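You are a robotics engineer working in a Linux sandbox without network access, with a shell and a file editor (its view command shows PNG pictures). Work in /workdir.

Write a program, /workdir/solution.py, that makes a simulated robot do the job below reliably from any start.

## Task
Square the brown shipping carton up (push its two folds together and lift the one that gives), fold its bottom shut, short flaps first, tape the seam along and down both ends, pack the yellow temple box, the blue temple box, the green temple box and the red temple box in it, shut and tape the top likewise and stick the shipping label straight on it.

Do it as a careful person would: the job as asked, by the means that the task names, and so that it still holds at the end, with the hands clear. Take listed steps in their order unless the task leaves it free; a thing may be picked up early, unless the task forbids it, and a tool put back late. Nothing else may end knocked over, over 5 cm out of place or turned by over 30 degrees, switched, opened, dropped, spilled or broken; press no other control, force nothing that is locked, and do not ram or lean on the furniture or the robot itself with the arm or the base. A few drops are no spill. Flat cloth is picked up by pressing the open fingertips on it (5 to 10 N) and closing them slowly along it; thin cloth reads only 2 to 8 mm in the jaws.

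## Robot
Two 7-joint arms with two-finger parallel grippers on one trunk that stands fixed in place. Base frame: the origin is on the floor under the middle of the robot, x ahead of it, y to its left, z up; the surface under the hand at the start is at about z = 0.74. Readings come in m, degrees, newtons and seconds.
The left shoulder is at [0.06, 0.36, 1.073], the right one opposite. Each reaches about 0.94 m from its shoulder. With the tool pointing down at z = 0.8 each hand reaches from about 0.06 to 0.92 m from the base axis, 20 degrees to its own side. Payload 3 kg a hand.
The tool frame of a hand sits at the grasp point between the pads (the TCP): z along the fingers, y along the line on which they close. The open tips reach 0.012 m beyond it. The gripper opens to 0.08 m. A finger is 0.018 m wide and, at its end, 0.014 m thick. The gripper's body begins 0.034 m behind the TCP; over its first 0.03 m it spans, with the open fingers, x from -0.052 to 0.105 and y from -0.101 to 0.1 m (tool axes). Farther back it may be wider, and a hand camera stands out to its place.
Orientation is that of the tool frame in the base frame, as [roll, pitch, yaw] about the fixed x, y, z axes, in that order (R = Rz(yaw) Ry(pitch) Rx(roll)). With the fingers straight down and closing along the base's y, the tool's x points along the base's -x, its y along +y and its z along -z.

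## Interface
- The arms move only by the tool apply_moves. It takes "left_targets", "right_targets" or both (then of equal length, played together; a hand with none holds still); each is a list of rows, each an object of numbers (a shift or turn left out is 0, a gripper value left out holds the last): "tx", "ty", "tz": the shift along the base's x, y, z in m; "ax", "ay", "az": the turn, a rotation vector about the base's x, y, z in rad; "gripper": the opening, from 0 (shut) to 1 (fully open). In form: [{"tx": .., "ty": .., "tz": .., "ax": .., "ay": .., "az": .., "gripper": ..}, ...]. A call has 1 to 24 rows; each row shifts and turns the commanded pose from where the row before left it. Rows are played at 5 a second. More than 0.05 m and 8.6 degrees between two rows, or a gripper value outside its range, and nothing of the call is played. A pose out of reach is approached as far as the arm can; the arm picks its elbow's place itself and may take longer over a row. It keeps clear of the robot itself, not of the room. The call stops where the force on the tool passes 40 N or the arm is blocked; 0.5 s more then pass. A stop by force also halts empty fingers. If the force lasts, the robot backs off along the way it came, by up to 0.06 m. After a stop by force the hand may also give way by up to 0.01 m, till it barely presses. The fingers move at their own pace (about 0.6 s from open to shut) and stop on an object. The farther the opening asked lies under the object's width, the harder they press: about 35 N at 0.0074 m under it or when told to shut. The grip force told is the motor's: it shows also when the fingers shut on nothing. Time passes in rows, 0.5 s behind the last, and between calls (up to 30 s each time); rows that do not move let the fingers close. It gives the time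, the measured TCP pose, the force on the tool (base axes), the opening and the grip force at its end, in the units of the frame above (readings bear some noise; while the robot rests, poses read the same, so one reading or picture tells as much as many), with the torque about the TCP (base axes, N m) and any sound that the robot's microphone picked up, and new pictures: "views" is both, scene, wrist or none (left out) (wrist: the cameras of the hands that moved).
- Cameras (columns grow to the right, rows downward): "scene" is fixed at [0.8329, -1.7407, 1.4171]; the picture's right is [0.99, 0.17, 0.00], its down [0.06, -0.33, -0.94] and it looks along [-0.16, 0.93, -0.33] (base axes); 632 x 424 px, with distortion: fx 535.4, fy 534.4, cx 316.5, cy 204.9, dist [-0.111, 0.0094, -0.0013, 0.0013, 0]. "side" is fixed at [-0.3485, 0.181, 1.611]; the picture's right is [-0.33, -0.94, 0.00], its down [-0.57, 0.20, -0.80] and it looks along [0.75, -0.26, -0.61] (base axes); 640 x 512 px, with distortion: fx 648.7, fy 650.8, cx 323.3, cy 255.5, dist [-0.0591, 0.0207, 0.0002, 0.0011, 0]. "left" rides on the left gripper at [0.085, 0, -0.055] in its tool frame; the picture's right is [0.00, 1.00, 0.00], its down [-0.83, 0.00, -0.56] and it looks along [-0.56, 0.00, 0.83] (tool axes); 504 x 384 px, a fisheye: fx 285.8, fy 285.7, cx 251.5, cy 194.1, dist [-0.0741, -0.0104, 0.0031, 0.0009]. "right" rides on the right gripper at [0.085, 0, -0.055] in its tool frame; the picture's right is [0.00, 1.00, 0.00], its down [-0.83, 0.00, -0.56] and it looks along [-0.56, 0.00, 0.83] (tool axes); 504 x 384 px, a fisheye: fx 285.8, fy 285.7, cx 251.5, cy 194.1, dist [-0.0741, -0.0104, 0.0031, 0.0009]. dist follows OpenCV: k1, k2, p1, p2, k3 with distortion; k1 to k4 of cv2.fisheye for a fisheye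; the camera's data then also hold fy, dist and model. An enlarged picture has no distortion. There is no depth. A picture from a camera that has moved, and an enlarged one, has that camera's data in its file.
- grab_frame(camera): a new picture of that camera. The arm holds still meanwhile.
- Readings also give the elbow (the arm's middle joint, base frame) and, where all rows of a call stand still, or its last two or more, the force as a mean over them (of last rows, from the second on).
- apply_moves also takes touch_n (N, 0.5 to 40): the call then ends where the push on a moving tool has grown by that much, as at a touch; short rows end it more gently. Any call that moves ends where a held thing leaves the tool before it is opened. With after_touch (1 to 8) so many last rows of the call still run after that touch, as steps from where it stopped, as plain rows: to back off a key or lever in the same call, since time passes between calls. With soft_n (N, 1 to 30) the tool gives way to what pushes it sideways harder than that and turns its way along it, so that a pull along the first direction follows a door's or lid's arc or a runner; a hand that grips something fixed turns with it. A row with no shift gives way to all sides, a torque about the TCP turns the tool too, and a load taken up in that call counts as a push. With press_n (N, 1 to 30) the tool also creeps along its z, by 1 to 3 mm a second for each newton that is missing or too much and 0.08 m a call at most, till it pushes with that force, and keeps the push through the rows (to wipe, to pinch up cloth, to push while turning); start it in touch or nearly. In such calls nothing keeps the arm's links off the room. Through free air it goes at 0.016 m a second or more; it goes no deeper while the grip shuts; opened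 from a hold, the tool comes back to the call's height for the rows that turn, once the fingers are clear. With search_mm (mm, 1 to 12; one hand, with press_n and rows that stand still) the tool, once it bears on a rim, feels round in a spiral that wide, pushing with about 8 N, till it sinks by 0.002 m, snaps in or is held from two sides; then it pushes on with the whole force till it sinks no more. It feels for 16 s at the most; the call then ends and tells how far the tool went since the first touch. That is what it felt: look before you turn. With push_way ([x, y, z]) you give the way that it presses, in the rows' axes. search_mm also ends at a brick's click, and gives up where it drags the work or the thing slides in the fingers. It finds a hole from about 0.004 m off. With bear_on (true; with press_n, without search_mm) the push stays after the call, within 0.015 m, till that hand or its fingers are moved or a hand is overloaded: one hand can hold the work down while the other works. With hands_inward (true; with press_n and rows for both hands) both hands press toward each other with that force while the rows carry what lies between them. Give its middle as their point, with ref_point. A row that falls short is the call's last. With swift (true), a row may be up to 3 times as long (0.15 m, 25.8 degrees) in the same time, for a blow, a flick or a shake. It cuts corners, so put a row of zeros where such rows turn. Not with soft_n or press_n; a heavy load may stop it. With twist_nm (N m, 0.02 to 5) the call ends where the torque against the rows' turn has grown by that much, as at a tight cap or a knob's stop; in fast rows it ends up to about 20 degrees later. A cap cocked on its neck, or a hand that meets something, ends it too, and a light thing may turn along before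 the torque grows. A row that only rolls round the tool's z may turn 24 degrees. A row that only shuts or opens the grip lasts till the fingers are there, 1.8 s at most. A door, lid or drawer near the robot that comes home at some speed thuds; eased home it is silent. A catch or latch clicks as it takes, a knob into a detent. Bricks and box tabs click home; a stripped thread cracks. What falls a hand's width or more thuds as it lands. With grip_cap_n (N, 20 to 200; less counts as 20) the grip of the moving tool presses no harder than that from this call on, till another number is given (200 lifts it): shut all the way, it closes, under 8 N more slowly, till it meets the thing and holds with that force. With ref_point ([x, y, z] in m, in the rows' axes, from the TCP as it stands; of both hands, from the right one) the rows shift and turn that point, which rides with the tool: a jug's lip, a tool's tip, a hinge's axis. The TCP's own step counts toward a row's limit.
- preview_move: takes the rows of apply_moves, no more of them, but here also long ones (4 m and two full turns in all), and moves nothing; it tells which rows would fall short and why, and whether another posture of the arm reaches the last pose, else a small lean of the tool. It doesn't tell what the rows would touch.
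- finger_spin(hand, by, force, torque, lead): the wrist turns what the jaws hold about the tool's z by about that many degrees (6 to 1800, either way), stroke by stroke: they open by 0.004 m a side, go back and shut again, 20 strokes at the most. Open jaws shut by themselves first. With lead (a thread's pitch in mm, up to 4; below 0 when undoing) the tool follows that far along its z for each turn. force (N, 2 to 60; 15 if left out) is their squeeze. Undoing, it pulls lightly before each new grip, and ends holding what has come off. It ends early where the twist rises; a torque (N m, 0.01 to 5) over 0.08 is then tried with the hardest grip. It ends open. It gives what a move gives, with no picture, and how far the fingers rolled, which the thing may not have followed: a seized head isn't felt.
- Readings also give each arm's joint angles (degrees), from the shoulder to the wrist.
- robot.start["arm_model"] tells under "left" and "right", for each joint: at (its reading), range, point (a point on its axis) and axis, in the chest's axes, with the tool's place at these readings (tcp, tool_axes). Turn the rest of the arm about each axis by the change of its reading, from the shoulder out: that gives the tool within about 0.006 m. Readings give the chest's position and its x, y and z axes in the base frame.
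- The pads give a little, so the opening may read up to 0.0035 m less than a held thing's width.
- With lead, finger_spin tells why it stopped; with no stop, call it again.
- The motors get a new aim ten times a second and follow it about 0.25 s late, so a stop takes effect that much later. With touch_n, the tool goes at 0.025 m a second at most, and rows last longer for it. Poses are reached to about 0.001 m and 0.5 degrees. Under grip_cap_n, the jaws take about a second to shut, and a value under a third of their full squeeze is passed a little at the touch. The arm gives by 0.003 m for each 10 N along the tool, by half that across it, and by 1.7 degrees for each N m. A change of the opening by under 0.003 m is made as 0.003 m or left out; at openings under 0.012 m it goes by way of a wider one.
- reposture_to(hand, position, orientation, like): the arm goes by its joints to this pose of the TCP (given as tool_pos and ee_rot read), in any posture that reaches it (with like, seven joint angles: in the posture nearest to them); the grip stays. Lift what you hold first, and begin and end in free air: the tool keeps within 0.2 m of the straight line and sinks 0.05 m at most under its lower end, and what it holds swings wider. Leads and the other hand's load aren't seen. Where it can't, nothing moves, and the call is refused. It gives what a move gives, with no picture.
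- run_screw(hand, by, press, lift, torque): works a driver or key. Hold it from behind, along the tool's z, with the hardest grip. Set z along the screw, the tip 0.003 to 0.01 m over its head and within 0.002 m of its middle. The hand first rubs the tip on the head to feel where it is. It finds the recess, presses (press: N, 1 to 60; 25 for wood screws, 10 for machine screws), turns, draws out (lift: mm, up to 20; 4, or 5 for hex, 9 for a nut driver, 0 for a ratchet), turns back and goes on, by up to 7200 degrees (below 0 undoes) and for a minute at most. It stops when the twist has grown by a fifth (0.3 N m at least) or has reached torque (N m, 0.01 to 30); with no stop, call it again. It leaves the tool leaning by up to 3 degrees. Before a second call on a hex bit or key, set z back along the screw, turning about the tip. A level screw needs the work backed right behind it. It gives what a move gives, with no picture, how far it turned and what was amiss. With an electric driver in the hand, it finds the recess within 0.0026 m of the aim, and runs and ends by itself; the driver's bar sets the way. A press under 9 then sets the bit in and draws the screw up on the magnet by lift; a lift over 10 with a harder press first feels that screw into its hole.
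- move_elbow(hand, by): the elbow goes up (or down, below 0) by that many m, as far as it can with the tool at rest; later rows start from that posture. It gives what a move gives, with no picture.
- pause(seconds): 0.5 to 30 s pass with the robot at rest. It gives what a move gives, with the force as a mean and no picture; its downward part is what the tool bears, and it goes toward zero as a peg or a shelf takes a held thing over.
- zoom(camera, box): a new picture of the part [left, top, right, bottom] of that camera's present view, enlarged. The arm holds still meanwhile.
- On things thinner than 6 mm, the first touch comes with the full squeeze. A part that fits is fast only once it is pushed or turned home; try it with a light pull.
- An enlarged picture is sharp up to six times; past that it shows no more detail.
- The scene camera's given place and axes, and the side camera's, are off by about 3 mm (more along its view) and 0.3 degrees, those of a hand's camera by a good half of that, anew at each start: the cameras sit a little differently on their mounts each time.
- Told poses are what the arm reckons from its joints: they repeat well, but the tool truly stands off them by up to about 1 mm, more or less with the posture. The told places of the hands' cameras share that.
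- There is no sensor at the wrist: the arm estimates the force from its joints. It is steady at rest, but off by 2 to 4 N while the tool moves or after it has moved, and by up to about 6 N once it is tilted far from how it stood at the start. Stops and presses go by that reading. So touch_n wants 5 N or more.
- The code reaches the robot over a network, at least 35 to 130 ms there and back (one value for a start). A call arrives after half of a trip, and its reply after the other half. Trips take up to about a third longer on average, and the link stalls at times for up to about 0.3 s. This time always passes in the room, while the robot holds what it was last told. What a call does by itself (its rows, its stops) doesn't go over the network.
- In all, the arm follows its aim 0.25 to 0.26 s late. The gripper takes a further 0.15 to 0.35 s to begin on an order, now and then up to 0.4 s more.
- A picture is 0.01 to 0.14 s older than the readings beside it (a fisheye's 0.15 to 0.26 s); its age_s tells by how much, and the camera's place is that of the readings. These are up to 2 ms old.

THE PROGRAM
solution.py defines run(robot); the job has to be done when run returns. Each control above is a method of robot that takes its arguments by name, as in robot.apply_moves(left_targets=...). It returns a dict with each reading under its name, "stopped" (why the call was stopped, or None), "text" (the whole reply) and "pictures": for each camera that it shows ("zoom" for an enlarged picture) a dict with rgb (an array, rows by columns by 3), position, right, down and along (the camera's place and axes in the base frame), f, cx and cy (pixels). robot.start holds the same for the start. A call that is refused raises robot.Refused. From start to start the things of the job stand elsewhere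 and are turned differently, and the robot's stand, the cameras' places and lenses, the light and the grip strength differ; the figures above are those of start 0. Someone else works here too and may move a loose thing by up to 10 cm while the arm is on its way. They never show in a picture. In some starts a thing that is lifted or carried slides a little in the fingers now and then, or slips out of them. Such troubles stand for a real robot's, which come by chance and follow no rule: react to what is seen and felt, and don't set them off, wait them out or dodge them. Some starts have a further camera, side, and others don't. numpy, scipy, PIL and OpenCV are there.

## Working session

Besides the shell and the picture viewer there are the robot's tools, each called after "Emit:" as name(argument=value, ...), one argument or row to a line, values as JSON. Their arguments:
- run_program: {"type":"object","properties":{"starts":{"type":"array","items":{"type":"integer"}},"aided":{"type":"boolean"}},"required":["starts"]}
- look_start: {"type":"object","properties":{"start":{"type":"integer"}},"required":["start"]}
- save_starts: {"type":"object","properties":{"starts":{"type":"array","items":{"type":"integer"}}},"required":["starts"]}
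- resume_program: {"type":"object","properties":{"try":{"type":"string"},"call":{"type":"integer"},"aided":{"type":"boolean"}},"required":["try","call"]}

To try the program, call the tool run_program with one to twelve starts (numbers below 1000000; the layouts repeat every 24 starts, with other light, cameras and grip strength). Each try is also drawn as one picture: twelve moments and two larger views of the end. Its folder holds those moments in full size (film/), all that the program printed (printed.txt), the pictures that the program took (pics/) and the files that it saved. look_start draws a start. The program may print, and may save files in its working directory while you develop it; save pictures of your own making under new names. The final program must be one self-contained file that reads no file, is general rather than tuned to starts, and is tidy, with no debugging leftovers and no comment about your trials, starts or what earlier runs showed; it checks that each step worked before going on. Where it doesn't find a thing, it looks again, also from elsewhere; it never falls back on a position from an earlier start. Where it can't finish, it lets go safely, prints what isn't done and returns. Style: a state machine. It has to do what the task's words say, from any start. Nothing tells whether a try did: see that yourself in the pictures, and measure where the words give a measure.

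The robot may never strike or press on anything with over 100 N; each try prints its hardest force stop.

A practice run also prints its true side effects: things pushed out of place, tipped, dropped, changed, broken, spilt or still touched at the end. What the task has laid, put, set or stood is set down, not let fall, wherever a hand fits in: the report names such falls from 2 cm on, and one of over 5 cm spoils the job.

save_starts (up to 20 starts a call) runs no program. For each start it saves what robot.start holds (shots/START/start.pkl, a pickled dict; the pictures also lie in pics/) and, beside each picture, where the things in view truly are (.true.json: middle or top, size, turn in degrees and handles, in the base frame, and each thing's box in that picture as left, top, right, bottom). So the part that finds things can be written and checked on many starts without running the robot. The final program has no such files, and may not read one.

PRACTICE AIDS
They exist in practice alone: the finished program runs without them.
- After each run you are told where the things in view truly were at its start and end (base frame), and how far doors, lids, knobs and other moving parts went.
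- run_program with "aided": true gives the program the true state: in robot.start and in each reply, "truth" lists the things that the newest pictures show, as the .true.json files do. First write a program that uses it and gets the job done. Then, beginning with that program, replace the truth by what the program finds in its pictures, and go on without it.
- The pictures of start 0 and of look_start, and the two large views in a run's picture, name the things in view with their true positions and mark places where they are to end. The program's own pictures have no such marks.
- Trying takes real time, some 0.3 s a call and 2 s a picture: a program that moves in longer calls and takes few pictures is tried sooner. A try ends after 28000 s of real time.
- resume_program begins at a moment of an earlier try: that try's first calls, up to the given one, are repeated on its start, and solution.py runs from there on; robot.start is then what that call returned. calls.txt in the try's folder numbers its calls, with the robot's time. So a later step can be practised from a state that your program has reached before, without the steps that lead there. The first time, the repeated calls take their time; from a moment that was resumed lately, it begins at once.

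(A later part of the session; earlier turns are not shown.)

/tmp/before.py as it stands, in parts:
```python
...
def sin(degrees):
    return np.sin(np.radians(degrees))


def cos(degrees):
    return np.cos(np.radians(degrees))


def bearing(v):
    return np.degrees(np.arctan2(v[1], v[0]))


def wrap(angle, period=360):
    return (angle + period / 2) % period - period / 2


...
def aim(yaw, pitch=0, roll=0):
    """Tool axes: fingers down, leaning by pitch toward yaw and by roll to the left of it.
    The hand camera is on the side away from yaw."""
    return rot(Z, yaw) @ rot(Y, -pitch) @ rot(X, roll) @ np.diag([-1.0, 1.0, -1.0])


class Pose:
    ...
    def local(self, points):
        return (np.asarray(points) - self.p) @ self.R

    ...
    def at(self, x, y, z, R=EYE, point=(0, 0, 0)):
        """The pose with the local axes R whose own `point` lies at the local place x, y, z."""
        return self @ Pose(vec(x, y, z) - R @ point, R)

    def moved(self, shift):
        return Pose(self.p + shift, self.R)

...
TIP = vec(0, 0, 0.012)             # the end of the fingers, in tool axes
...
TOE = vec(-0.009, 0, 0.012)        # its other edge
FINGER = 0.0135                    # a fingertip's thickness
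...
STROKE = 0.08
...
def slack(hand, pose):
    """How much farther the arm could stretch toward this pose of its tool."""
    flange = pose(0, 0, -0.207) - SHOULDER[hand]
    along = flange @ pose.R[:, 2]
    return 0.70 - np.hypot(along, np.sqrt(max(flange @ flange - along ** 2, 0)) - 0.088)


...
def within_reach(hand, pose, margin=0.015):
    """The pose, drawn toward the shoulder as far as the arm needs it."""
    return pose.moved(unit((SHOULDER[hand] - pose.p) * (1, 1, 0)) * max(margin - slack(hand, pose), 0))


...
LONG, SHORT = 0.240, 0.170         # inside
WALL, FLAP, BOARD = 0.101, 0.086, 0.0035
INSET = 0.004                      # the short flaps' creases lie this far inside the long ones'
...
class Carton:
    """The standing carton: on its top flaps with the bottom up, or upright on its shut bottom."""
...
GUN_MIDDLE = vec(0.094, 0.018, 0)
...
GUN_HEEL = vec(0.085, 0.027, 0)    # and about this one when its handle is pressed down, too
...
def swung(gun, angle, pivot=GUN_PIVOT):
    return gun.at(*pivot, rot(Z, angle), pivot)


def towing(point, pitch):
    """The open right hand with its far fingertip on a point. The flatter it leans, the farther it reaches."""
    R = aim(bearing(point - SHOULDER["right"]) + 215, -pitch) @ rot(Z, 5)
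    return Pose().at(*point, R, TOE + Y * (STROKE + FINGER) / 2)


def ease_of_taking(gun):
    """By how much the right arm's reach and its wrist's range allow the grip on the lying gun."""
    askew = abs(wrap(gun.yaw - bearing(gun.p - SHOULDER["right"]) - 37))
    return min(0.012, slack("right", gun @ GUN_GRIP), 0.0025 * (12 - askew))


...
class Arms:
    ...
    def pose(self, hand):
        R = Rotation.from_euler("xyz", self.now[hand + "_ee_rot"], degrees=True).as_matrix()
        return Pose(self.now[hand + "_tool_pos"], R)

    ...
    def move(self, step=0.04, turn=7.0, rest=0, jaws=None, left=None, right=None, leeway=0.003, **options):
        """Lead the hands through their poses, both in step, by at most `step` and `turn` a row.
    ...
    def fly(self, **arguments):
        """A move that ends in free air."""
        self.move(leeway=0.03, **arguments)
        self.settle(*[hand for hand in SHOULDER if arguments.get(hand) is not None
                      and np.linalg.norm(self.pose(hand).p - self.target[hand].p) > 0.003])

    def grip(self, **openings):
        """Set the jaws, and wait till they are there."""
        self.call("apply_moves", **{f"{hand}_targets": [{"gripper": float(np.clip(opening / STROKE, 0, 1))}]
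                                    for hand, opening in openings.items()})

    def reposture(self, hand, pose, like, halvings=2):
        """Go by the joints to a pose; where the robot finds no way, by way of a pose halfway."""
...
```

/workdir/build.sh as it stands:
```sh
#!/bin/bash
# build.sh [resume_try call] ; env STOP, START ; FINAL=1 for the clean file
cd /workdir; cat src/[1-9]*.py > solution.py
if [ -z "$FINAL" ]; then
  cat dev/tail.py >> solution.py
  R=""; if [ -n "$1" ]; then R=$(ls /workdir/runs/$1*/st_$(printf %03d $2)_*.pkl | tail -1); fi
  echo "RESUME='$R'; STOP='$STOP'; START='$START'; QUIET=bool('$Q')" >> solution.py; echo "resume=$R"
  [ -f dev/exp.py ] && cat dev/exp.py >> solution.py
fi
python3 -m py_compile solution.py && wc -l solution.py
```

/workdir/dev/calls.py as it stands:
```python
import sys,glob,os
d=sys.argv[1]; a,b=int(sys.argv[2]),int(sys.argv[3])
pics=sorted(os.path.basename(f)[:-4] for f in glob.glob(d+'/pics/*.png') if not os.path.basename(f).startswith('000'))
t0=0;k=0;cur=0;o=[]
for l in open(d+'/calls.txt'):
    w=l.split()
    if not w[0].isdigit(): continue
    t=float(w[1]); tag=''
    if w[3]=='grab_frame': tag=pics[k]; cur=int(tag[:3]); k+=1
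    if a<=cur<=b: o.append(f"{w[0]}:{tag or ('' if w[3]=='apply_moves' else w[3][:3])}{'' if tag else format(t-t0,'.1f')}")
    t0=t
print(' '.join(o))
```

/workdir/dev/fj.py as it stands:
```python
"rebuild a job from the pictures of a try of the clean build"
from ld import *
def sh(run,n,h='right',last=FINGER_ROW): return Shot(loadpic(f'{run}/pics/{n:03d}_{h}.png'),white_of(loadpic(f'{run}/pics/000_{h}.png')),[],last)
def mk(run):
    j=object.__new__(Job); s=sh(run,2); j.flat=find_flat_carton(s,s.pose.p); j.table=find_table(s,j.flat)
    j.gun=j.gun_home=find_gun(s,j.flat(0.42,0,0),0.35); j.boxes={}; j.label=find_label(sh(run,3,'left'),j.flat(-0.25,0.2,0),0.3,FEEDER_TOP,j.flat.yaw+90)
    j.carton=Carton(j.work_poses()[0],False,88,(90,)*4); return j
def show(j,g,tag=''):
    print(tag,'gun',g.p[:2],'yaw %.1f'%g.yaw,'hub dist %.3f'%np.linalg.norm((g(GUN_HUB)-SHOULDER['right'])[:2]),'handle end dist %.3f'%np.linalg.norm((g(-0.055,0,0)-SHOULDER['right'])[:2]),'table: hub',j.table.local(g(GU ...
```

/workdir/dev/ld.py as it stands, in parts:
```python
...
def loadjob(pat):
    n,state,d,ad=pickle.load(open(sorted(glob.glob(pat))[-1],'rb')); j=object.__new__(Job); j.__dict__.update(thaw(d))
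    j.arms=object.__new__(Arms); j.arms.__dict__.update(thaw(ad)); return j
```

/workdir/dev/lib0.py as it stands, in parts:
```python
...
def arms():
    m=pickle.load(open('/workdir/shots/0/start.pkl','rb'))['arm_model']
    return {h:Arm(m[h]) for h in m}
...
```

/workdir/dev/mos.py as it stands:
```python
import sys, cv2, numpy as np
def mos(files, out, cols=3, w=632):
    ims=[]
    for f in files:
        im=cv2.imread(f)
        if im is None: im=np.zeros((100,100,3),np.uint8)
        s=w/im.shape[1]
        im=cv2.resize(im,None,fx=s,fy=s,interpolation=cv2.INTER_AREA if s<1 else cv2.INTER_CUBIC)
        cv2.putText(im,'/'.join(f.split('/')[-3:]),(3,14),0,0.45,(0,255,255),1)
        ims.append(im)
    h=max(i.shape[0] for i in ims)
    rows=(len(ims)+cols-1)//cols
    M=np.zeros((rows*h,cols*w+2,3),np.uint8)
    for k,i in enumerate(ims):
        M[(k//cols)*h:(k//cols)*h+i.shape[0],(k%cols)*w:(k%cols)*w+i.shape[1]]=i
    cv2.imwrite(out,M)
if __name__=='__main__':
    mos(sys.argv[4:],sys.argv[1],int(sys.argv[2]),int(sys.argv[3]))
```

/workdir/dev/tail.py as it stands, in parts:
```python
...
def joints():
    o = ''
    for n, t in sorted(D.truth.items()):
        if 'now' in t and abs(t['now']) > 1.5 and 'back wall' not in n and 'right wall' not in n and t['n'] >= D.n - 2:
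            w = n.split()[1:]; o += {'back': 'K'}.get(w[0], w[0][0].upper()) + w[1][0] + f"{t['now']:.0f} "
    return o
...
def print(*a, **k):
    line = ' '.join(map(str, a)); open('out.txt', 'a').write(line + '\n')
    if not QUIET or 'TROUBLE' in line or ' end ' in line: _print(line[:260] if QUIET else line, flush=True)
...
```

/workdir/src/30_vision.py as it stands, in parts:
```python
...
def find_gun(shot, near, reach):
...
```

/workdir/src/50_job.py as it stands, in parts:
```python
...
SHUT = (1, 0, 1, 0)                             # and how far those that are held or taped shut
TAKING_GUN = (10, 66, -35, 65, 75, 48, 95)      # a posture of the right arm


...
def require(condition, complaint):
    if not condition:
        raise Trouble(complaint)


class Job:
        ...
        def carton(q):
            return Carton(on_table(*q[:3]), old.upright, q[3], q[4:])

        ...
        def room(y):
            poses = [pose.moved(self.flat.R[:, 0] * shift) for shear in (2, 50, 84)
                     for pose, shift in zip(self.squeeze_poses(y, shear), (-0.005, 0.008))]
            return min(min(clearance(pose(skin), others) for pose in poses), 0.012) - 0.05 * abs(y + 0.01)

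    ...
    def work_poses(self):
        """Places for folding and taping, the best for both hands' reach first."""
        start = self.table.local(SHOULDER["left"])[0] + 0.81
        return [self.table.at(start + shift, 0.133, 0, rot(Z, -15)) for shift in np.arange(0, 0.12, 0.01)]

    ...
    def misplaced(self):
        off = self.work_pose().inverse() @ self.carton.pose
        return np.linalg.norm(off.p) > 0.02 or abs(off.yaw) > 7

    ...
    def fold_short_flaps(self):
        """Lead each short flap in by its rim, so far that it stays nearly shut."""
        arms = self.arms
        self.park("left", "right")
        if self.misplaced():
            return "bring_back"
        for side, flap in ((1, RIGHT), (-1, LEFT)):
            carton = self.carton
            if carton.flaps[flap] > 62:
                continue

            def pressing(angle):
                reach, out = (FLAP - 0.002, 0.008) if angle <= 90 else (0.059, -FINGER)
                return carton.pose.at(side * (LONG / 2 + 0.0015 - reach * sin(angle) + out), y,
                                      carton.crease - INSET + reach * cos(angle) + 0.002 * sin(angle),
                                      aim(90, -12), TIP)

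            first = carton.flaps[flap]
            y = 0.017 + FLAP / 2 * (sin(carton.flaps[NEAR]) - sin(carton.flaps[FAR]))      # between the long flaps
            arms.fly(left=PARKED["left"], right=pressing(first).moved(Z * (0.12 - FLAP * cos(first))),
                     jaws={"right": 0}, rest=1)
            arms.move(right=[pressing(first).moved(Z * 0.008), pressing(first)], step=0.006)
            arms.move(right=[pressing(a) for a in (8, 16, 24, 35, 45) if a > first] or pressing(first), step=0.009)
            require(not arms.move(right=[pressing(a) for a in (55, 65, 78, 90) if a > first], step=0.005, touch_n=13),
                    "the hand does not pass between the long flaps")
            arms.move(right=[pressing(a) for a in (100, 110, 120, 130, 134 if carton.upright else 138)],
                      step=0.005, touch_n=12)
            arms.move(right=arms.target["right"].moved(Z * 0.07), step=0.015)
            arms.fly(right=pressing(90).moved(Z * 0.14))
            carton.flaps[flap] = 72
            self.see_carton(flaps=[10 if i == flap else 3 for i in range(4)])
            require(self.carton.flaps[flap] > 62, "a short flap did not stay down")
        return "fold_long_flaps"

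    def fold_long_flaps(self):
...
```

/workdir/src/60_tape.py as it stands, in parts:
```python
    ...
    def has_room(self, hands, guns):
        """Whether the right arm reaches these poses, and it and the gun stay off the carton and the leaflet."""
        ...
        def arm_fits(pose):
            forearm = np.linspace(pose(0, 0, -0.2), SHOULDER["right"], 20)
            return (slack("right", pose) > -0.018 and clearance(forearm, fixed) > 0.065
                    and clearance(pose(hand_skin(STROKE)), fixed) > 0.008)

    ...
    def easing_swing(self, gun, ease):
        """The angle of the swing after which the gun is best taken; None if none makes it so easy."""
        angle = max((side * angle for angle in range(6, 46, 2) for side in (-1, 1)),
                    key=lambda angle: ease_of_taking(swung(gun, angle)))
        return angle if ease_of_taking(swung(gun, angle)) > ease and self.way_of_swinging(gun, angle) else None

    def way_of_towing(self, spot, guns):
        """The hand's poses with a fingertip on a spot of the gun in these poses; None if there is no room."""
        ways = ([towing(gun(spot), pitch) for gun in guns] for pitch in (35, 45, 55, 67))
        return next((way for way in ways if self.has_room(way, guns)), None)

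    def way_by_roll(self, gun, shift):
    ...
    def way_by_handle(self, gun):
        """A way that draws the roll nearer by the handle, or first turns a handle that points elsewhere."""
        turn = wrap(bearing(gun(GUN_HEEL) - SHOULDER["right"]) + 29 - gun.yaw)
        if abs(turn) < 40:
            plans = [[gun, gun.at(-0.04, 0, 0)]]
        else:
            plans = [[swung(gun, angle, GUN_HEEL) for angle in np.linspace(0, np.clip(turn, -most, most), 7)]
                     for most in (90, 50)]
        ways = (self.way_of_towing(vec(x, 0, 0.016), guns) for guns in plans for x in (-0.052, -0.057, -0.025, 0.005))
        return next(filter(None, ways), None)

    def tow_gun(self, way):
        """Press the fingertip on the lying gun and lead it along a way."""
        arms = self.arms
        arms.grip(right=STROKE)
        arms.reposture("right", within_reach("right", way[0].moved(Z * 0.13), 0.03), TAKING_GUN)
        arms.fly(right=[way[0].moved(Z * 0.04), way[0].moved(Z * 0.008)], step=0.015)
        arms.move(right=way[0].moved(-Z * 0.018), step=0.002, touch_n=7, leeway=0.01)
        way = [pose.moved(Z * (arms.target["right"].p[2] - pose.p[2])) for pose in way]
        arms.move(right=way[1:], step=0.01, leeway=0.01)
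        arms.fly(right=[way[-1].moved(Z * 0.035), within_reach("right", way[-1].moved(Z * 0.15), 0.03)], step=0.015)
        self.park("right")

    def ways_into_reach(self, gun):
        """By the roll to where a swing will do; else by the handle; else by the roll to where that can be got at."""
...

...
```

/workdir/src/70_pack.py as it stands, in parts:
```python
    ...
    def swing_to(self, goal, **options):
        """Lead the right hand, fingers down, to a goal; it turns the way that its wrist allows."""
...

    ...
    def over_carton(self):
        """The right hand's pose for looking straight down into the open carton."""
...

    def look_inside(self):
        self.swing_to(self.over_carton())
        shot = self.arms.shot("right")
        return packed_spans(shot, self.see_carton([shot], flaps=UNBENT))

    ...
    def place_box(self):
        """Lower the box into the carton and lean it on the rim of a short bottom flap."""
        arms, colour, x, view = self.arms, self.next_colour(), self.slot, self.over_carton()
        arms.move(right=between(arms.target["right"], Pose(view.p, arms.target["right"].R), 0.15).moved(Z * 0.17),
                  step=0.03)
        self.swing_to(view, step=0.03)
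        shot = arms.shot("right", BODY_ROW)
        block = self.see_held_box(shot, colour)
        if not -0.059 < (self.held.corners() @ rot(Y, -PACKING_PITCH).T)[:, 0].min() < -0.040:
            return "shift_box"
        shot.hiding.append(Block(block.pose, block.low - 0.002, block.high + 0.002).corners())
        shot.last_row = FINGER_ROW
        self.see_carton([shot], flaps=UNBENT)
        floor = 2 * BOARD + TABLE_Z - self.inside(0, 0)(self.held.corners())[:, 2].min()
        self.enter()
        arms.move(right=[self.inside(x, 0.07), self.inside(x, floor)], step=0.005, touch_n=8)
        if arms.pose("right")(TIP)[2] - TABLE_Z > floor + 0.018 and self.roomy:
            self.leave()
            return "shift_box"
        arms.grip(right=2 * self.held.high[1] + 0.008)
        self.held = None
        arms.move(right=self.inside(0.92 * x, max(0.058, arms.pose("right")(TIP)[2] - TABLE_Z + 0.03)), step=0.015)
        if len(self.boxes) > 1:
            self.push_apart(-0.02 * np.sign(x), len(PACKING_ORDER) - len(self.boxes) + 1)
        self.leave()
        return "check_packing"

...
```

```bash
cd /workdir; grep -l "between the long flaps" runs/*/printed.txt | tr '\n' ' '; python3 - <<'E'
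import re
def sub(f,a,b):
    s=open(f).read(); assert s.count(a)==1,(f,a,s.count(a)); open(f,'w').write(s.replace(a,b))
f='src/50_job.py'
sub(f,'''        if self.misplaced():
            return "bring_back"
        for side, flap in''','''        astray = self.misplaced()
        if astray and self.carton.upright:      # bottom up, it can't be clamped till its short flaps are down
            return "bring_back"
        for side, flap in''')
sub(f,'''                reach, out = (FLAP - 0.002, 0.008) if angle <= 90 else (0.059, -FINGER)
                return carton.pose.at(side * (LONG / 2 + 0.0015 - reach * sin(angle) + out), y,
                                      carton.crease - INSET + reach * cos(angle) + 0.002 * sin(angle),
                                      aim(90, -12), TIP)
''','''                """Between the long flaps, the hand's back goes first and makes room for its camera."""
                reach, out = (FLAP - 0.002, 0.008) if angle <= 90 else (0.059, -FINGER)
                return carton.pose.at(side * (LONG / 2 + 0.0015 - reach * sin(angle) + out), y,
                                      carton.crease - INSET + reach * cos(angle) + 0.002 * sin(angle),
                                      aim(90, np.interp(angle, (68, 78, 90, 100), (-5, -14, -14, -12))), TIP)
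''')
sub(f,"for a in (55, 65, 78, 90) if a > first]","for a in (55, 68, 78, 90) if a > first]")
sub(f,'''        return "fold_long_flaps"
''','''        return "bring_back" if astray and self.misplaced() else "fold_long_flaps"
''')
sub(f,'''TAKING_GUN = (10, 66, -35, 65, 75, 48, 95)      # a posture of the right arm
''','''TAKING_GUN = (10, 66, -35, 65, 75, 48, 95)      # postures of the right arm
OVER_CARTON = (0, 30, 10, 72, -6, 90, 0)
''')
f='src/70_pack.py'
sub(f,'''    def look_inside(self):
        self.swing_to(self.over_carton())
''','''    def go_over_carton(self, **options):
        """Bring the right hand over the carton with the elbow up: a low forearm would meet the flaps."""
        view = self.over_carton()
        self.swing_to(view, **options)
        if abs(self.arms.joints("right")[2] - OVER_CARTON[2]) > 20:
            self.arms.reposture("right", view, OVER_CARTON)

    def look_inside(self):
        self.go_over_carton()
''')
sub(f,"        self.swing_to(view, step=0.03)\n        shot","        self.go_over_carton(step=0.03)\n        shot")
f='src/60_tape.py'
sub(f,'slack("right", pose) > -0.018 and','slack("right", pose) > -0.023 and')
sub(f,'''        """The hand's poses with a fingertip on a spot of the gun in these poses; None if there is no room."""
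        ways = ([towing(gun(spot), pitch) for gun in guns] for pitch in (35, 45, 55, 67))
        return next((way for way in ways if self.has_room(way, guns)), None)
''','''        """The hand's poses with a fingertip on a spot of the gun in these poses; None if there is no room,
        or if the spot overhangs the table: pressed there, the gun would tip off."""
        if min(self.table.local(gun(spot))[1] for gun in guns) < 0.015:
            return None
        ways = sorted(([towing(gun(spot), pitch) for gun in guns] for pitch in (35, 45, 55, 67)),
                      key=lambda way: max(0.01, *[-slack("right", pose) for pose in way]))
        return next((way for way in ways if self.has_room(way, guns)), None)
''')
sub(f,"for x in (-0.052, -0.057, -0.025, 0.005))","for x in (-0.054, -0.025, 0.005))")
sub(f,'''        arms = self.arms
        arms.grip(right=STROKE)
        arms.reposture("right", within_reach("right", way[0].moved(Z * 0.13), 0.03), TAKING_GUN)
''','''        arms, way = self.arms, [within_reach("right", pose, -0.017) for pose in way]
        arms.grip(right=STROKE)
        arms.reposture("right", within_reach("right", way[0].moved(Z * 0.13), 0.03), TAKING_GUN)
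''')
sub(f,'''        arms.move(right=way[0].moved(-Z * 0.018), step=0.002, touch_n=7, leeway=0.01)
        way = [pose.moved(Z * (arms.target["right"].p[2] - pose.p[2])) for pose in way]
        arms.move(right=way[1:], step=0.01, leeway=0.01)
''','''        arms.move(right=way[0].moved(-Z * 0.018), step=0.002, touch_n=7, leeway=0.01)
        require(arms.pose("right").p[2] > way[0].p[2] - 0.013, "the finger misses the tape gun")
        way = [pose.moved(Z * (arms.target["right"].p[2] - pose.p[2])) for pose in way]
        require(not arms.move(right=way[1:], step=0.006, leeway=0.01, touch_n=25), "the tape gun does not follow")
''')
E
cat > dev/tw2.py <<'E'
from fj import *
import time
def plan(j,g,tag):
    show(j,g,tag); t=time.time()
    a=j.easing_swing(g,0.003)
    if a: print('  swing',a); return
    w=next(filter(None,j.ways_into_reach(g)),None)
    if not w: print('  none',time.time()-t); return
    pt=TOE+Y*(STROKE+FINGER)/2
    print('  tow spot',g.local(w[0](pt)),'table',j.table.local(w[0](pt))[:2],'->',j.table.local(w[-1](pt))[:2],'pitch %.0f'%np.degrees(np.arccos(-w[0].R[2,2])),'slack',[round(slack('right',p),3) for p in w],'%.1f s'%(time.time()-t))
run='/workdir/runs/109_start222'; j=mk(run); j.carton=Carton(j.work_poses()[6],False,88,(90,)*4)
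for n in (91,110,120):
    g=find_gun(sh(run,n),j.gun(GUN_MIDDLE),0.35)
    if g: plan(j,g,f'222/{n}')
for pat in ('110_start222/st_086_shift*','110_start222/st_097_shift*','110_start222/st_108_shift*'):
    j=loadjob('/workdir/runs/'+pat); plan(j,j.gun,pat)
E
cd dev; python3 tw2.py; python3 calls.py ../runs/109_start223 2>/dev/null | head -3; ls ../runs/109_start223/pics | grep png | tr '\n' ' '; cat ../runs/109_start223/printed.txt | cut -c1-150
```

```text
runs/079_start8/printed.txt runs/083_start112/printed.txt runs/089_start159/printed.txt runs/109_start224/printed.txt runs/110_start224/printed.txt 222/91 gun [ 0.98  -0.607] yaw 54.5 hub dist 0.982 handle end dist 0.934 table: hub [0.419 0.238] end [0.475 0.058] ease -0.157
  tow spot [-0.054 -0.     0.016] table [0.475 0.059] -> [0.481 0.019] pitch 67 slack [np.float64(-0.022), np.float64(-0.012)] 0.8 s
222/110 gun [ 0.978 -0.606] yaw 53.7 hub dist 0.982 handle end dist 0.932 table: hub [0.419 0.238] end [0.473 0.057] ease -0.155
  tow spot [-0.054  0.     0.016] table [0.473 0.058] -> [0.479 0.019] pitch 67 slack [np.float64(-0.02), np.float64(-0.009)] 0.8 s
222/120 gun [ 0.977 -0.606] yaw 53.8 hub dist 0.981 handle end dist 0.931 table: hub [0.417 0.237] end [0.471 0.057] ease -0.153
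  tow spot [-0.054  0.     0.016] table [0.471 0.058] -> [0.477 0.018] pitch 67 slack [np.float64(-0.019), np.float64(-0.007)] 0.6 s
110_start222/st_086_shift* gun [ 0.977 -0.606] yaw 53.7 hub dist 0.981 handle end dist 0.931 table: hub [0.418 0.238] end [0.472 0.057] ease -0.154
  tow spot [-0.054  0.     0.016] table [0.471 0.058] -> [0.477 0.018] pitch 67 slack [np.float64(-0.019), np.float64(-0.008)] 1.6 s
110_start222/st_097_shift* gun [ 0.957 -0.642] yaw 51.8 hub dist 0.971 handle end dist 0.922 table: hub [0.433 0.199] end [0.481 0.017] ease -0.145
  tow spot [0.111 0.064 0.023] table [0.399 0.175] -> [0.335 0.146] pitch 67 slack [np.float64(-0.015), np.float64(0.007), np.float64(0.029), np.float64(0.051)] 0.1 s
110_start222/st_108_shift* gun [ 0.896 -0.617] yaw 50.9 hub dist 0.908 handle end dist 0.855 table: hub [0.374 0.174] end [ 0.419 -0.009] ease -0.079
  swing -32
000_left.png 000_right.png 000_scene.png 000_side.png 002_right.png 003_left.png 006_left.png 007_right.png 022_left.png 023_right.png 043_left.png 044_right.png 046_left.png 061_left.png 062_right.png 077_left.png 078_right.png 090_left.png 091_right.png 107_right.png 110_right.png 117_right.png 119_right.png 124_right.png 132_right.png 179_right.png 198_left.png 199_right.png 201_right.png 203_right.png 213_right.png 215_right.png 217_right.png 223_left.png 224_right.png 226_right.png 228_right.png 230_right.png 236_left.png 237_right.png 239_right.png 241_right.png 243_right.png 248_left.png 249_right.png 252_right.png 254_right.png 256_right.png 261_left.png 262_right.png 264_right.png 266_right.png 269_right.png 274_left.png 275_right.png 277_right.png 279_right.png 281_right.png 287_left.png 288_right.png 290_right.png 292_right.png 294_right.png 299_left.png 300_right.png 303_right.png 305_right.png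 307_right.png return_gun: stopped (right hand): the held thing left the tool; the commanded pose is now the measured one
shift_gun: the tape gun can't be seen
look_again_for_gun: the tape gun can't be seen
look_again_for_gun: the tape gun can't be seen
look_again_for_gun: the tape gun can't be seen
look_again_for_gun: the tape gun can't be seen
look_again_for_gun: the tape gun can't be seen
look_again_for_gun: the tape gun can't be seen
look_again_for_gun: the tape gun can't be seen
Not done: tape its bottom; pack the boxes; fold its top; tape its top; put the tape gun back; stick the label on straight
```

```bash
cd /workdir; python3 - <<'E'
def sub(f,a,b):
    s=open(f).read(); assert s.count(a)==1,(f,a,s.count(a)); open(f,'w').write(s.replace(a,b))
sub('src/60_tape.py',"plans = [[gun, gun.at(-0.04, 0, 0)]]","plans = [[gun, gun.at(-length, 0, 0)] for length in (0.04, 0.025)]")
E
cd dev; sed -i '/^run=/,$d' tw2.py; cat > tw3.py <<'E'
exec(open('tw2.py').read())
run='/workdir/runs/109_start223'; j=mk(run)
for n in (201,203):
    g=find_gun(sh(run,n),j.gun(GUN_MIDDLE),0.35)
    if g: plan(j,g,f'223/{n}'); G=g
show(j,j.gun_home,'home')
# idealised chain of plans
pt=TOE+Y*(STROKE+FINGER)/2
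g=G
for k in range(6):
    if ease_of_taking(g)>=0.003: print('take'); break
    a=j.easing_swing(g,0.003)
    if a: g=swung(g,a); show(j,g,f'swing {a}'); continue
    w=next(filter(None,j.ways_into_reach(g)),None)
    if not w: print('none'); break
    s=g.local(w[0](pt))
    if s[0]>0.05: g=g.moved((w[-1](pt)-w[0](pt))*0.8); show(j,g,'roll')
    elif len(w)==2: g=g.moved(w[-1](pt)-w[0](pt)); show(j,g,'pull')
    else:
        h=g(GUN_HEEL); g=swung(g,wrap(bearing(w[-1](pt)-h)-bearing(w[0](pt)-h)),GUN_HEEL); show(j,g,f'turn {s[0]:.3f}')
E
python3 tw3.py; python3 mos.py /workdir/dev/m.png 2 500 ../runs/109_start223/pics/203_right.png ../runs/109_start223/pics/213_right.png
```

```text
223/203 gun [ 0.927 -0.683] yaw 107.8 hub dist 0.827 handle end dist 0.960 table: hub [0.429 0.059] end [ 0.608 -0.003] ease -0.198
  tow spot [0.154 0.062 0.023] table [0.393 0.037] -> [0.375 0.105] pitch 35 slack [np.float64(0.099), np.float64(0.092), np.float64(0.085), np.float64(0.078)] 0.2 s
home gun [ 0.91 -0.54] yaw 54.1 hub dist 0.907 handle end dist 0.848 table: hub [0.398 0.238] end [0.454 0.058] ease -0.072
roll gun [ 0.955 -0.635] yaw 107.8 hub dist 0.844 handle end dist 0.968 table: hub [0.415 0.113] end [0.593 0.051] ease -0.190
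turn 0.005 gun [ 0.88  -0.648] yaw 57.8 hub dist 0.883 handle end dist 0.859 table: hub [0.446 0.137] end [ 0.514 -0.039] ease -0.081
swing -32 gun [ 0.809 -0.594] yaw 25.8 hub dist 0.869 handle end dist 0.746 table: hub [0.43  0.136] end [ 0.394 -0.049] ease 0.012
take
```

View /workdir/dev/m.png

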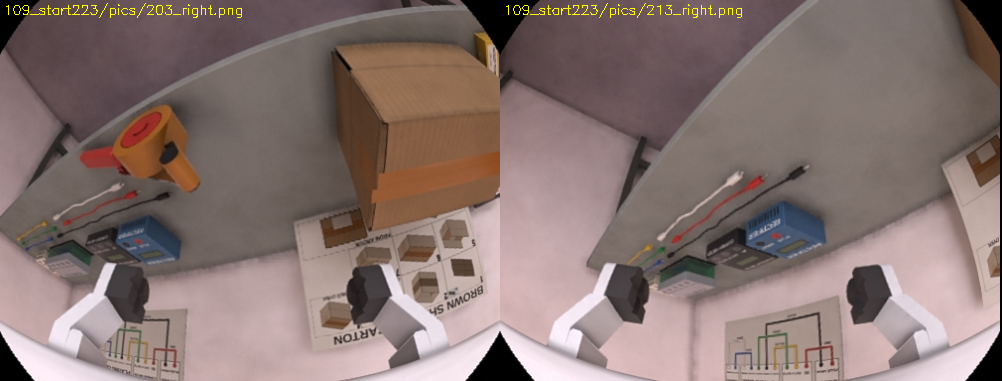

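```bash
cd /workdir; sed -n '218p' runs/109_start218/calls.txt; sed -n '84p' runs/109_start222/calls.txt; sed -n '160,186p' runs/109_start223/calls.txt | tr '\n' ';'; echo; sed -n '46,53p' runs/109_start224/calls.txt| tr '\n' ';'; ls runs/110_start223/*.pkl | xargs -n1 basename | tr '\n' ' '; ls runs/110_start222/st_0[89]*.pkl runs/110_start224/st_04*.pkl
```

```text
218 435.3 s apply_moves
84 181.2 s grab_frame
160 311.1 s reposture_to;161 312.1 s apply_moves;162 316.2 s reposture_to;163 320.0 s reposture_to;164 322.8 s apply_moves;165 322.8 s grab_frame;166 322.9 s grab_frame;167 326.8 s apply_moves;168 326.9 s grab_frame;169 328.9 s apply_moves;170 328.9 s grab_frame;171 330.6 s apply_moves;172 334.5 s reposture_to;173 337.0 s apply_moves;174 338.8 s apply_moves;175 343.1 s apply_moves;176 346.0 s apply_moves;177 349.5 s reposture_to;178 352.6 s apply_moves;179 352.6 s grab_frame;180 354.2 s apply_moves;181 354.3 s grab_frame;182 356.6 s apply_moves;183 356.7 s grab_frame;184 359.0 s apply_moves;185 361.0 s reposture_to;186 363.1 s reposture_to;
46 98.8 s apply_moves;47 98.9 s grab_frame;48 99.1 s grab_frame;49 104.0 s reposture_to;50 108.3 s reposture_to;51 110.5 s apply_moves;52 112.6 s apply_moves;53 115.0 s apply_moves;st_000_survey.pkl st_003_open_tube.pkl st_019_stand_up.pkl st_035_square.pkl st_049_fold_short_flaps.pkl st_071_fold_long_flaps.pkl st_085_find_gun_home.pkl st_087_shift_gun.pkl st_087_take_gun.pkl st_093_take_gun.pkl st_099_bring_gun.pkl st_103_tape_right_end.pkl st_115_tape_seam.pkl st_141_tape_left_end.pkl st_157_return_gun.pkl st_163_lay_gun_down.pkl st_169_check_tape.pkl st_174_turn_over.pkl st_203_check_packing.pkl st_205_pick_box.pkl st_213_place_box.pkl st_229_check_packing.pkl st_231_pick_box.pkl st_239_place_box.pkl st_255_check_packing.pkl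 st_257_pick_box.pkl st_266_place_box.pkl st_283_check_packing.pkl st_285_pick_box.pkl st_293_place_box.pkl st_303_check_packing.pkl st_305_bring_back.pkl runs/110_start222/st_084_find_gun_home.pkl
runs/110_start222/st_086_shift_gun.pkl
runs/110_start222/st_086_take_gun.pkl
runs/110_start222/st_097_shift_gun.pkl
runs/110_start222/st_097_take_gun.pkl
runs/110_start224/st_049_fold_short_flaps.pkl
```

```bash
cd /workdir; cat > dev/exp.py <<'E'
_run = run
def run(robot):
    global RESUME, START, STOP
    t = robot.start['t']
    if t > 1:
        _, p, START, STOP = min([(435.3, '110_start218/st_202_check_packing', 'check_packing', 'bring_back'),
                             (181.2, '110_start222/st_084_find_gun_home', 'find_gun_home', 'bring_gun'),
                             (312.1, '110_start223/st_169_check_tape', 'look_again_for_gun', 'turn_over'),
                             (99.1, '110_start224/st_049_fold_short_flaps', 'recover_folding', 'find_gun_home')], key=lambda r: abs(r[0] - t))
        RESUME = f'/workdir/runs/{p}.pkl'
    _run(robot)
E
./build.sh
```

```text
resume=
2314 solution.py
```

Emit:
resume_program(
  try="109_start222",
  call=84,
  aided=true,
)

```text
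start 222: the program ran to its end; ended at 356 s after 80 calls; force stops 0; side effects: ship carton back bottom is still touched; ship carton front bottom is still touched; ship gun is still touched; picture: runs/111_start222/film.png
truly, at the start (base frame, m): yellow temple box middle [0.541, -0.151, 0.757], turned 47.0 degrees; brown shipping carton inside top [0.629, -0.294, 0.828], turned -45.0 degrees; blue temple box middle [0.46, -0.143, 0.757], turned -134.0 degrees; green temple box middle [0.645, -0.045, 0.757], turned 23.0 degrees; red temple box middle [0.536, 0.006, 0.757], turned 40.0 degrees; shipping label middle [0.689, 0.113, 0.815], turned -43.0 degrees; brown shipping carton left bottom flap middle [0.572, -0.3, 0.749], turned to 0.0 degrees (shut 90.0, open 0.0); brown shipping carton front bottom flap middle [0.594, -0.328, 0.742], turned to 0.0 degrees (shut 90.0, open 0.0); label feeder middle [0.706, 0.133, 0.777], turned -43.0 degrees; brown shipping carton back bottom flap middle [0.714, -0.449, 0.752], turned to 0.0 degrees (shut 90.0, open 0.0); brown shipping carton left wall middle [0.637, -0.237, 0.749], turned to 2.0 degrees (shut 90.0, open 0.0); brown shipping carton right bottom flap middle [0.741, -0.471, 0.745], turned to -0.0 degrees (shut 90.0, open 0.0); brown shipping carton back wall middle [0.78, -0.383, 0.752], turned to 178.0 degrees (shut 90.0, open 0.0); brown shipping carton right wall middle [0.805, -0.409, 0.745], turned to 2.0 degrees (shut 90.0, open 0.0); brown shipping carton left top flap middle [0.701, -0.174, 0.749], turned to 0.0 degrees (shut 90.0, open 0.0); brown shipping carton front top flap middle [0.728, -0.196, 0.742], turned to 0.0 degrees (shut 90.0, open 0.0)
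truly, at the end (base frame, m): brown shipping carton middle [0.612, -0.327, 0.876], turned -54.0 degrees; yellow temple box middle [0.54, -0.15, 0.757], turned 48.0 degrees; brown shipping carton inside top [0.682, -0.276, 0.921], turned -54.0 degrees; blue temple box middle [0.46, -0.143, 0.757], turned -134.0 degrees; green temple box middle [0.645, -0.045, 0.757], turned 23.0 degrees; red temple box middle [0.536, 0.006, 0.757], turned 40.0 degrees; shipping label middle [0.689, 0.113, 0.815], turned -43.0 degrees; brown shipping carton left bottom flap middle [0.637, -0.216, 0.923], turned to 90.0 degrees (shut 90.0, open 0.0); brown shipping carton left wall middle [0.613, -0.18, 0.876], turned to 87.7 degrees (shut 90.0, open 0.0); red tape gun middle [0.871, -0.538, 0.869], turned 27.0 degrees; brown shipping carton back bottom flap middle [0.722, -0.256, 0.927], turned to 90.3 degrees (shut 90.0, open 0.0); brown shipping carton front bottom flap middle [0.647, -0.302, 0.927], turned to 90.3 degrees (shut 90.0, open 0.0); brown shipping carton back wall middle [0.757, -0.231, 0.876], turned to 92.3 degrees (shut 90.0, open 0.0); brown shipping carton left top flap middle [0.613, -0.18, 0.786], turned to -0.5 degrees (shut 90.0, open 0.0); brown shipping carton back top flap middle [0.756, -0.231, 0.783], turned to 0.7 degrees (shut 90.0, open 0.0); brown shipping carton front top flap middle [0.613, -0.326, 0.783], turned to 1.9 degrees (shut 90.0, open 0.0)
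truly, parts that move: brown shipping carton left bottom flap turns from 90 (shut) to 0 (open) degrees: 0 at the start, -0.1 to 130.6 on the way, 90 at the end; brown shipping carton front bottom flap turns from 90 (shut) to 0 (open) degrees: 0 at the start, -1.5 to 90.3 on the way, 90.3 at the end; brown shipping carton back bottom flap turns from 90 (shut) to 0 (open) degrees: 0 at the start, -4.9 to 90.3 on the way, 90.3 at the end; brown shipping carton left wall turns from 90 (shut) to 0 (open) degrees: 2 at the start, 2 to 131.3 on the way, 87.7 at the end; brown shipping carton right bottom flap turns from 90 (shut) to 0 (open) degrees: -0 at the start, -0.5 to 131.7 on the way, 90 at the end; brown shipping carton back wall turns from 90 (shut) to 0 (open) degrees: 178 at the start, 48.7 to 178 on the way, 92.3 at the end; brown shipping carton right wall turns from 90 (shut) to 0 (open) degrees: 2 at the start, 2 to 131.3 on the way, 87.7 at the end; brown shipping carton left top flap turns from 90 (shut) to 0 (open) degrees: 0 at the start, -0.6 to 0 on the way, -0.5 at the end
84 find_gun_home t=181 real=0
  86 gun y54 moved[-3 -2 0] slack-153 s0.88 
86 take_gun t=184 real=7
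86 shift_gun t=184 real=7
  86-93 tow 2 from[926 -608 802] to[904 -639 802] slack-19
  97 gun y53 moved[-2 -4 0] slack-153 s0.90 
97 take_gun t=208 real=63
97 shift_gun t=208 real=63
  97-104 tow 2 from[924 -609 802] to[902 -641 802] slack-18
  108 gun y53 moved[-3 -3 0] slack-150 s0.89 
108 take_gun t=233 real=110
108 shift_gun t=233 real=110
  108-115 tow 2 from[922 -608 802] to[900 -639 802] slack-16
  119 gun y52 moved[-5 -1 0] slack-148 s0.86 
119 take_gun t=258 real=157
119 shift_gun t=258 real=157
  119-126 tow 2 from[921 -603 802] to[898 -634 802] slack-13
  130 gun y53 moved[-5 2 0] slack-151 s0.88 
130 take_gun t=283 real=207
130 shift_gun t=283 real=207
  130-137 tow 2 from[924 -602 802] to[902 -634 802] slack-16
  141 gun y49 moved[9 -36 0] slack-138 s0.89 
141 take_gun t=307 real=261
141 shift_gun t=307 real=261
  141-148 tow 4 from[953 -473 809] to[863 -472 809] slack-16
  152 gun y52 moved[-55 -95 0] slack-64 s0.81 
152 take_gun t=333 real=310
152 shift_gun t=333 real=310
  158 gun y26 moved[-85 -97 0] slack17 s0.85 
158 take_gun t=344 real=338
  164 inhand d[1 -0 0] piv-0.0 s0.51 w21.8 grip29 err h[1 -0 0] c[1 -0 -0]
164 end bring_gun real=370 ['tape its bottom', 'pack the boxes', 'fold its top', 'tape its top', 'put the tape gun back', 'stick the label on straight'] {'take_gun': 8}
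```

Emit:
resume_program(
  try="109_start224",
  call=48,
  aided=true,
)

```text
start 224: the program ran to its end; ended at 194 s after 42 calls; force stops 0; side effects: ship carton back bottom is still touched; ship carton front bottom is still touched; picture: runs/112_start224/film.png
truly, at the start (base frame, m): brown shipping carton middle [0.645, -0.239, 0.742], turned -45.0 degrees; yellow temple box middle [0.457, -0.165, 0.757], turned 47.0 degrees; brown shipping carton inside top [0.613, -0.271, 0.828], turned -45.0 degrees; blue temple box middle [0.378, -0.091, 0.757], turned 20.0 degrees; green temple box middle [0.564, -0.059, 0.757], turned 46.0 degrees; red temple box middle [0.507, -0.002, 0.757], turned 43.0 degrees; shipping label middle [0.634, 0.069, 0.815], turned -45.0 degrees; brown shipping carton left bottom flap middle [0.556, -0.278, 0.749], turned to 0.0 degrees (shut 90.0, open 0.0); brown shipping carton front bottom flap middle [0.579, -0.305, 0.742], turned to 0.0 degrees (shut 90.0, open 0.0); brown shipping carton left wall middle [0.62, -0.214, 0.749], turned to 2.0 degrees (shut 90.0, open 0.0); label feeder middle [0.653, 0.087, 0.777], turned -45.0 degrees; brown shipping carton back bottom flap middle [0.699, -0.425, 0.752], turned to 0.0 degrees (shut 90.0, open 0.0); brown shipping carton left top flap middle [0.684, -0.151, 0.749], turned to 0.0 degrees (shut 90.0, open 0.0); brown shipping carton front top flap middle [0.711, -0.173, 0.742], turned to 0.0 degrees (shut 90.0, open 0.0); brown shipping carton back wall middle [0.765, -0.359, 0.752], turned to 178.0 degrees (shut 90.0, open 0.0); brown shipping carton right bottom flap middle [0.726, -0.448, 0.745], turned to -0.0 degrees (shut 90.0, open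 0.0)
truly, at the end (base frame, m): brown shipping carton middle [0.555, -0.325, 0.876], turned -51.0 degrees; yellow temple box middle [0.457, -0.165, 0.757], turned 47.0 degrees; brown shipping carton inside top [0.622, -0.27, 0.921], turned -51.0 degrees; blue temple box middle [0.378, -0.091, 0.757], turned 20.0 degrees; green temple box middle [0.564, -0.059, 0.757], turned 46.0 degrees; red temple box middle [0.507, -0.002, 0.757], turned 43.0 degrees; shipping label middle [0.634, 0.069, 0.815], turned -45.0 degrees; brown shipping carton left bottom flap middle [0.573, -0.212, 0.923], turned to 90.0 degrees (shut 90.0, open 0.0); brown shipping carton left wall middle [0.548, -0.178, 0.876], turned to 87.7 degrees (shut 90.0, open 0.0); brown shipping carton front bottom flap middle [0.588, -0.298, 0.927], turned to 90.3 degrees (shut 90.0, open 0.0); brown shipping carton back bottom flap middle [0.66, -0.248, 0.927], turned to 90.3 degrees (shut 90.0, open 0.0); brown shipping carton back wall middle [0.694, -0.221, 0.876], turned to 92.3 degrees (shut 90.0, open 0.0); brown shipping carton left top flap middle [0.547, -0.177, 0.786], turned to -0.6 degrees (shut 90.0, open 0.0); brown shipping carton right bottom flap middle [0.675, -0.333, 0.923], turned to 90.0 degrees (shut 90.0, open 0.0); brown shipping carton front top flap middle [0.554, -0.325, 0.783], turned to -0.5 degrees (shut 90.0, open 0.0); brown shipping carton back top flap middle [0.691, -0.222, 0.783], turned to 3.6 degrees (shut 90.0, open 0.0)
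truly, parts that move: brown shipping carton left bottom flap turns from 90 (shut) to 0 (open) degrees: 0 at the start, -0.1 to 127.5 on the way, 90 at the end; brown shipping carton front bottom flap turns from 90 (shut) to 0 (open) degrees: 0 at the start, -1.5 to 90.3 on the way, 90.3 at the end; brown shipping carton left wall turns from 90 (shut) to 0 (open) degrees: 2 at the start, 2 to 132.2 on the way, 87.7 at the end; brown shipping carton back bottom flap turns from 90 (shut) to 0 (open) degrees: 0 at the start, -5.8 to 90.3 on the way, 90.3 at the end; brown shipping carton left top flap turns from 90 (shut) to 0 (open) degrees: 0 at the start, -0.7 to 0 on the way, -0.6 at the end; brown shipping carton front top flap turns from 90 (shut) to 0 (open) degrees: 0 at the start, -0.7 to 1.3 on the way, -0.5 at the end; brown shipping carton back wall turns from 90 (shut) to 0 (open) degrees: 178 at the start, 47.8 to 178 on the way, 92.3 at the end; brown shipping carton right bottom flap turns from 90 (shut) to 0 (open) degrees: -0 at the start, -0.3 to 129.5 on the way, 90 at the end
49 recover_folding t=99 real=0
  55 see d[2 -1] y-57.2 sh85 fl[-1 3 1 -0] s0.65 err[-5 -5] -2.8 Lw88 
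  55 see d[0 -0] y-57.4 sh85 fl[-1 3 1 -0] s0.65 err[-5 -5] -2.6 Lw88 
55 fold_short_flaps t=110 real=24
  67 see d[35 3] y-54.9 sh88 fl[-2 74 1 1] s0.63 err[-2 -4] -2.1 Lw91 Rb67 
  77 see d[-28 9] y-50.6 sh86 fl[-4 73 0 77] s0.60 err[-5 -3] -1.4 Lb66 Lw87 Rb67 
77 fold_long_flaps t=162 real=110
  91 see d[-6 6] y-50.5 sh87 fl[90 90 90 90] s0.67 err[-1 -7] -0.5 Kb90 Kt4 Fb90 Lb90 Lw88 Rb90 
91 end find_gun_home real=182 ['tape its bottom', 'pack the boxes', 'fold its top', 'tape its top', 'put the tape gun back', 'stick the label on straight'] {}
```

```bash
cd /workdir; grep -v grab_frame runs/111_start222/log.txt | awk '{n=$1} (n>=88&&n<=92)||(n>=100&&n<=102)||(n>=111&&n<=113)||(n>=122&&n<=124)||(n>=133&&n<=135)||(n>=144&&n<=146)' | sed 's/the force on the tool changed.*|/TOUCH|/; s/|.*//; s/right hand out of reach, approached as far as the arm can//' | cut -c1-220
```

```text
88 reposture_to t=188.3 r[904 -601 932] F[0 2 -0] w79.6 q[-16 59 -4 62 98 34 74] E[359 -451 1167]    
89 apply_moves t=191.1 r[924 -607 809] F[0 2 -1] w79.6 q[-16 86 -6 30 95 33 81] E[365 -459 1010]    
90 apply_moves t=193.9 r[922 -607 794] F[-1 1 3] w79.6 q[-14 93 -18 23 105 35 84] E[356 -461 979]   : row 10 (row 10: joint 2 at its end (1 is at the shoulder); short by 0.004 m and 0.0 degrees) 
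91 apply_moves t=196.1 r[904 -639 793] F[0 3 -2] w79.6 q[-6 88 -41 41 132 44 79] E[371 -446 1024]    
92 apply_moves t=198.9 r[895 -635 943] F[1 2 -2] w79.6 q[3 66 -43 64 123 50 82] E[375 -401 1149]    
100 apply_moves t=215.5 r[923 -609 810] F[-0 2 -1] w79.6 q[-17 86 -5 32 95 33 80] E[366 -460 1015]    
101 apply_moves t=219.2 r[920 -608 790] F[0 2 2] w79.6 q[-20 93 6 23 81 30 82] E[357 -456 976]  stopped in row 13 (right hand): TOUCH
102 apply_moves t=221.3 r[902 -641 790] F[0 2 -0] w79.6 q[-24 83 10 38 86 29 74] E[360 -480 1028]    
111 apply_moves t=240.7 r[921 -608 810] F[-0 2 -1] w79.6 q[-17 84 -5 34 96 33 78] E[367 -459 1024]    
112 apply_moves t=244.6 r[921 -608 791] F[0 1 2] w79.6 q[-22 93 18 24 69 28 83] E[358 -455 979]  stopped in row 13 (right hand): TOUCH
113 apply_moves t=246.7 r[899 -638 790] F[-0 2 -1] w79.6 q[-27 82 16 41 82 27 71] E[359 -486 1039]    
122 apply_moves t=265.7 r[920 -604 810] F[0 3 -2] w79.6 q[-17 82 -4 38 97 33 76] E[369 -458 1036]    
123 apply_moves t=268.8 r[921 -604 790] F[-1 1 1] w79.6 q[-16 91 -6 25 95 33 81] E[359 -457 986]  stopped in row 13 (right hand): TOUCH
124 apply_moves t=270.9 r[898 -634 790] F[0 1 -0] w79.6 q[-20 80 -2 43 99 34 70] E[365 -474 1047]    
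133 apply_moves t=290.4 r[923 -603 809] F[-0 2 0] w79.6 q[-16 84 -4 34 95 33 78] E[367 -458 1021]    
134 apply_moves t=293.6 r[922 -601 791] F[-0 2 3] w79.6 q[-13 91 -18 27 107 36 81] E[360 -457 989]   : row 12 (row 12: the arm is stretched; short by 0.003 m and 0.0 degrees) 
135 apply_moves t=295.7 r[903 -633 791] F[1 4 5] w79.2 q[-14 83 -18 40 112 38 73] E[368 -461 1033]    
144 apply_moves t=315.0 r[953 -473 817] F[0 2 -1] w79.6 q[-8 85 -6 32 95 33 80] E[378 -411 1020]    
145 apply_moves t=316.6 r[953 -473 811] F[2 1 2] w79.6 q[-8 88 -6 28 94 33 82] E[375 -412 1002]  stopped in row 5 (right hand): TOUCH
146 apply_moves t=320.8 r[862 -472 811] F[2 2 2] w79.6 q[-15 59 5 77 113 34 46] E[364 -434 1167]    
```

```bash
cd /workdir; python3 - <<'E'
def sub(f,a,b):
    s=open(f).read(); assert s.count(a)==1,(f,a,s.count(a)); open(f,'w').write(s.replace(a,b))
sub('src/60_tape.py','''        require(arms.pose("right").p[2] > way[0].p[2] - 0.013, "the finger misses the tape gun")
        way = [pose.moved(Z * (arms.target["right"].p[2] - pose.p[2])) for pose in way]
        require(not arms.move(right=way[1:], step=0.006, leeway=0.01, touch_n=25), "the tape gun does not follow")
        arms.fly(right=[way[-1].moved(Z * 0.035), within_reach("right", way[-1].moved(Z * 0.15), 0.03)], step=0.015)
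''','''        pressed = arms.target["right"].moved(-Z * 0.0012)
        arms.move(right=[pressed] + [pose.moved(Z * (pressed.p - pose.p)) for pose in way[1:]],
                  step=0.006, touch_n=25, leeway=0.01)
        end = arms.target["right"]
        arms.fly(right=[end.moved(Z * 0.035), within_reach("right", end.moved(Z * 0.15), 0.03)], step=0.015)
''')
E
./build.sh
```

```text
resume=
2315 solution.py
```

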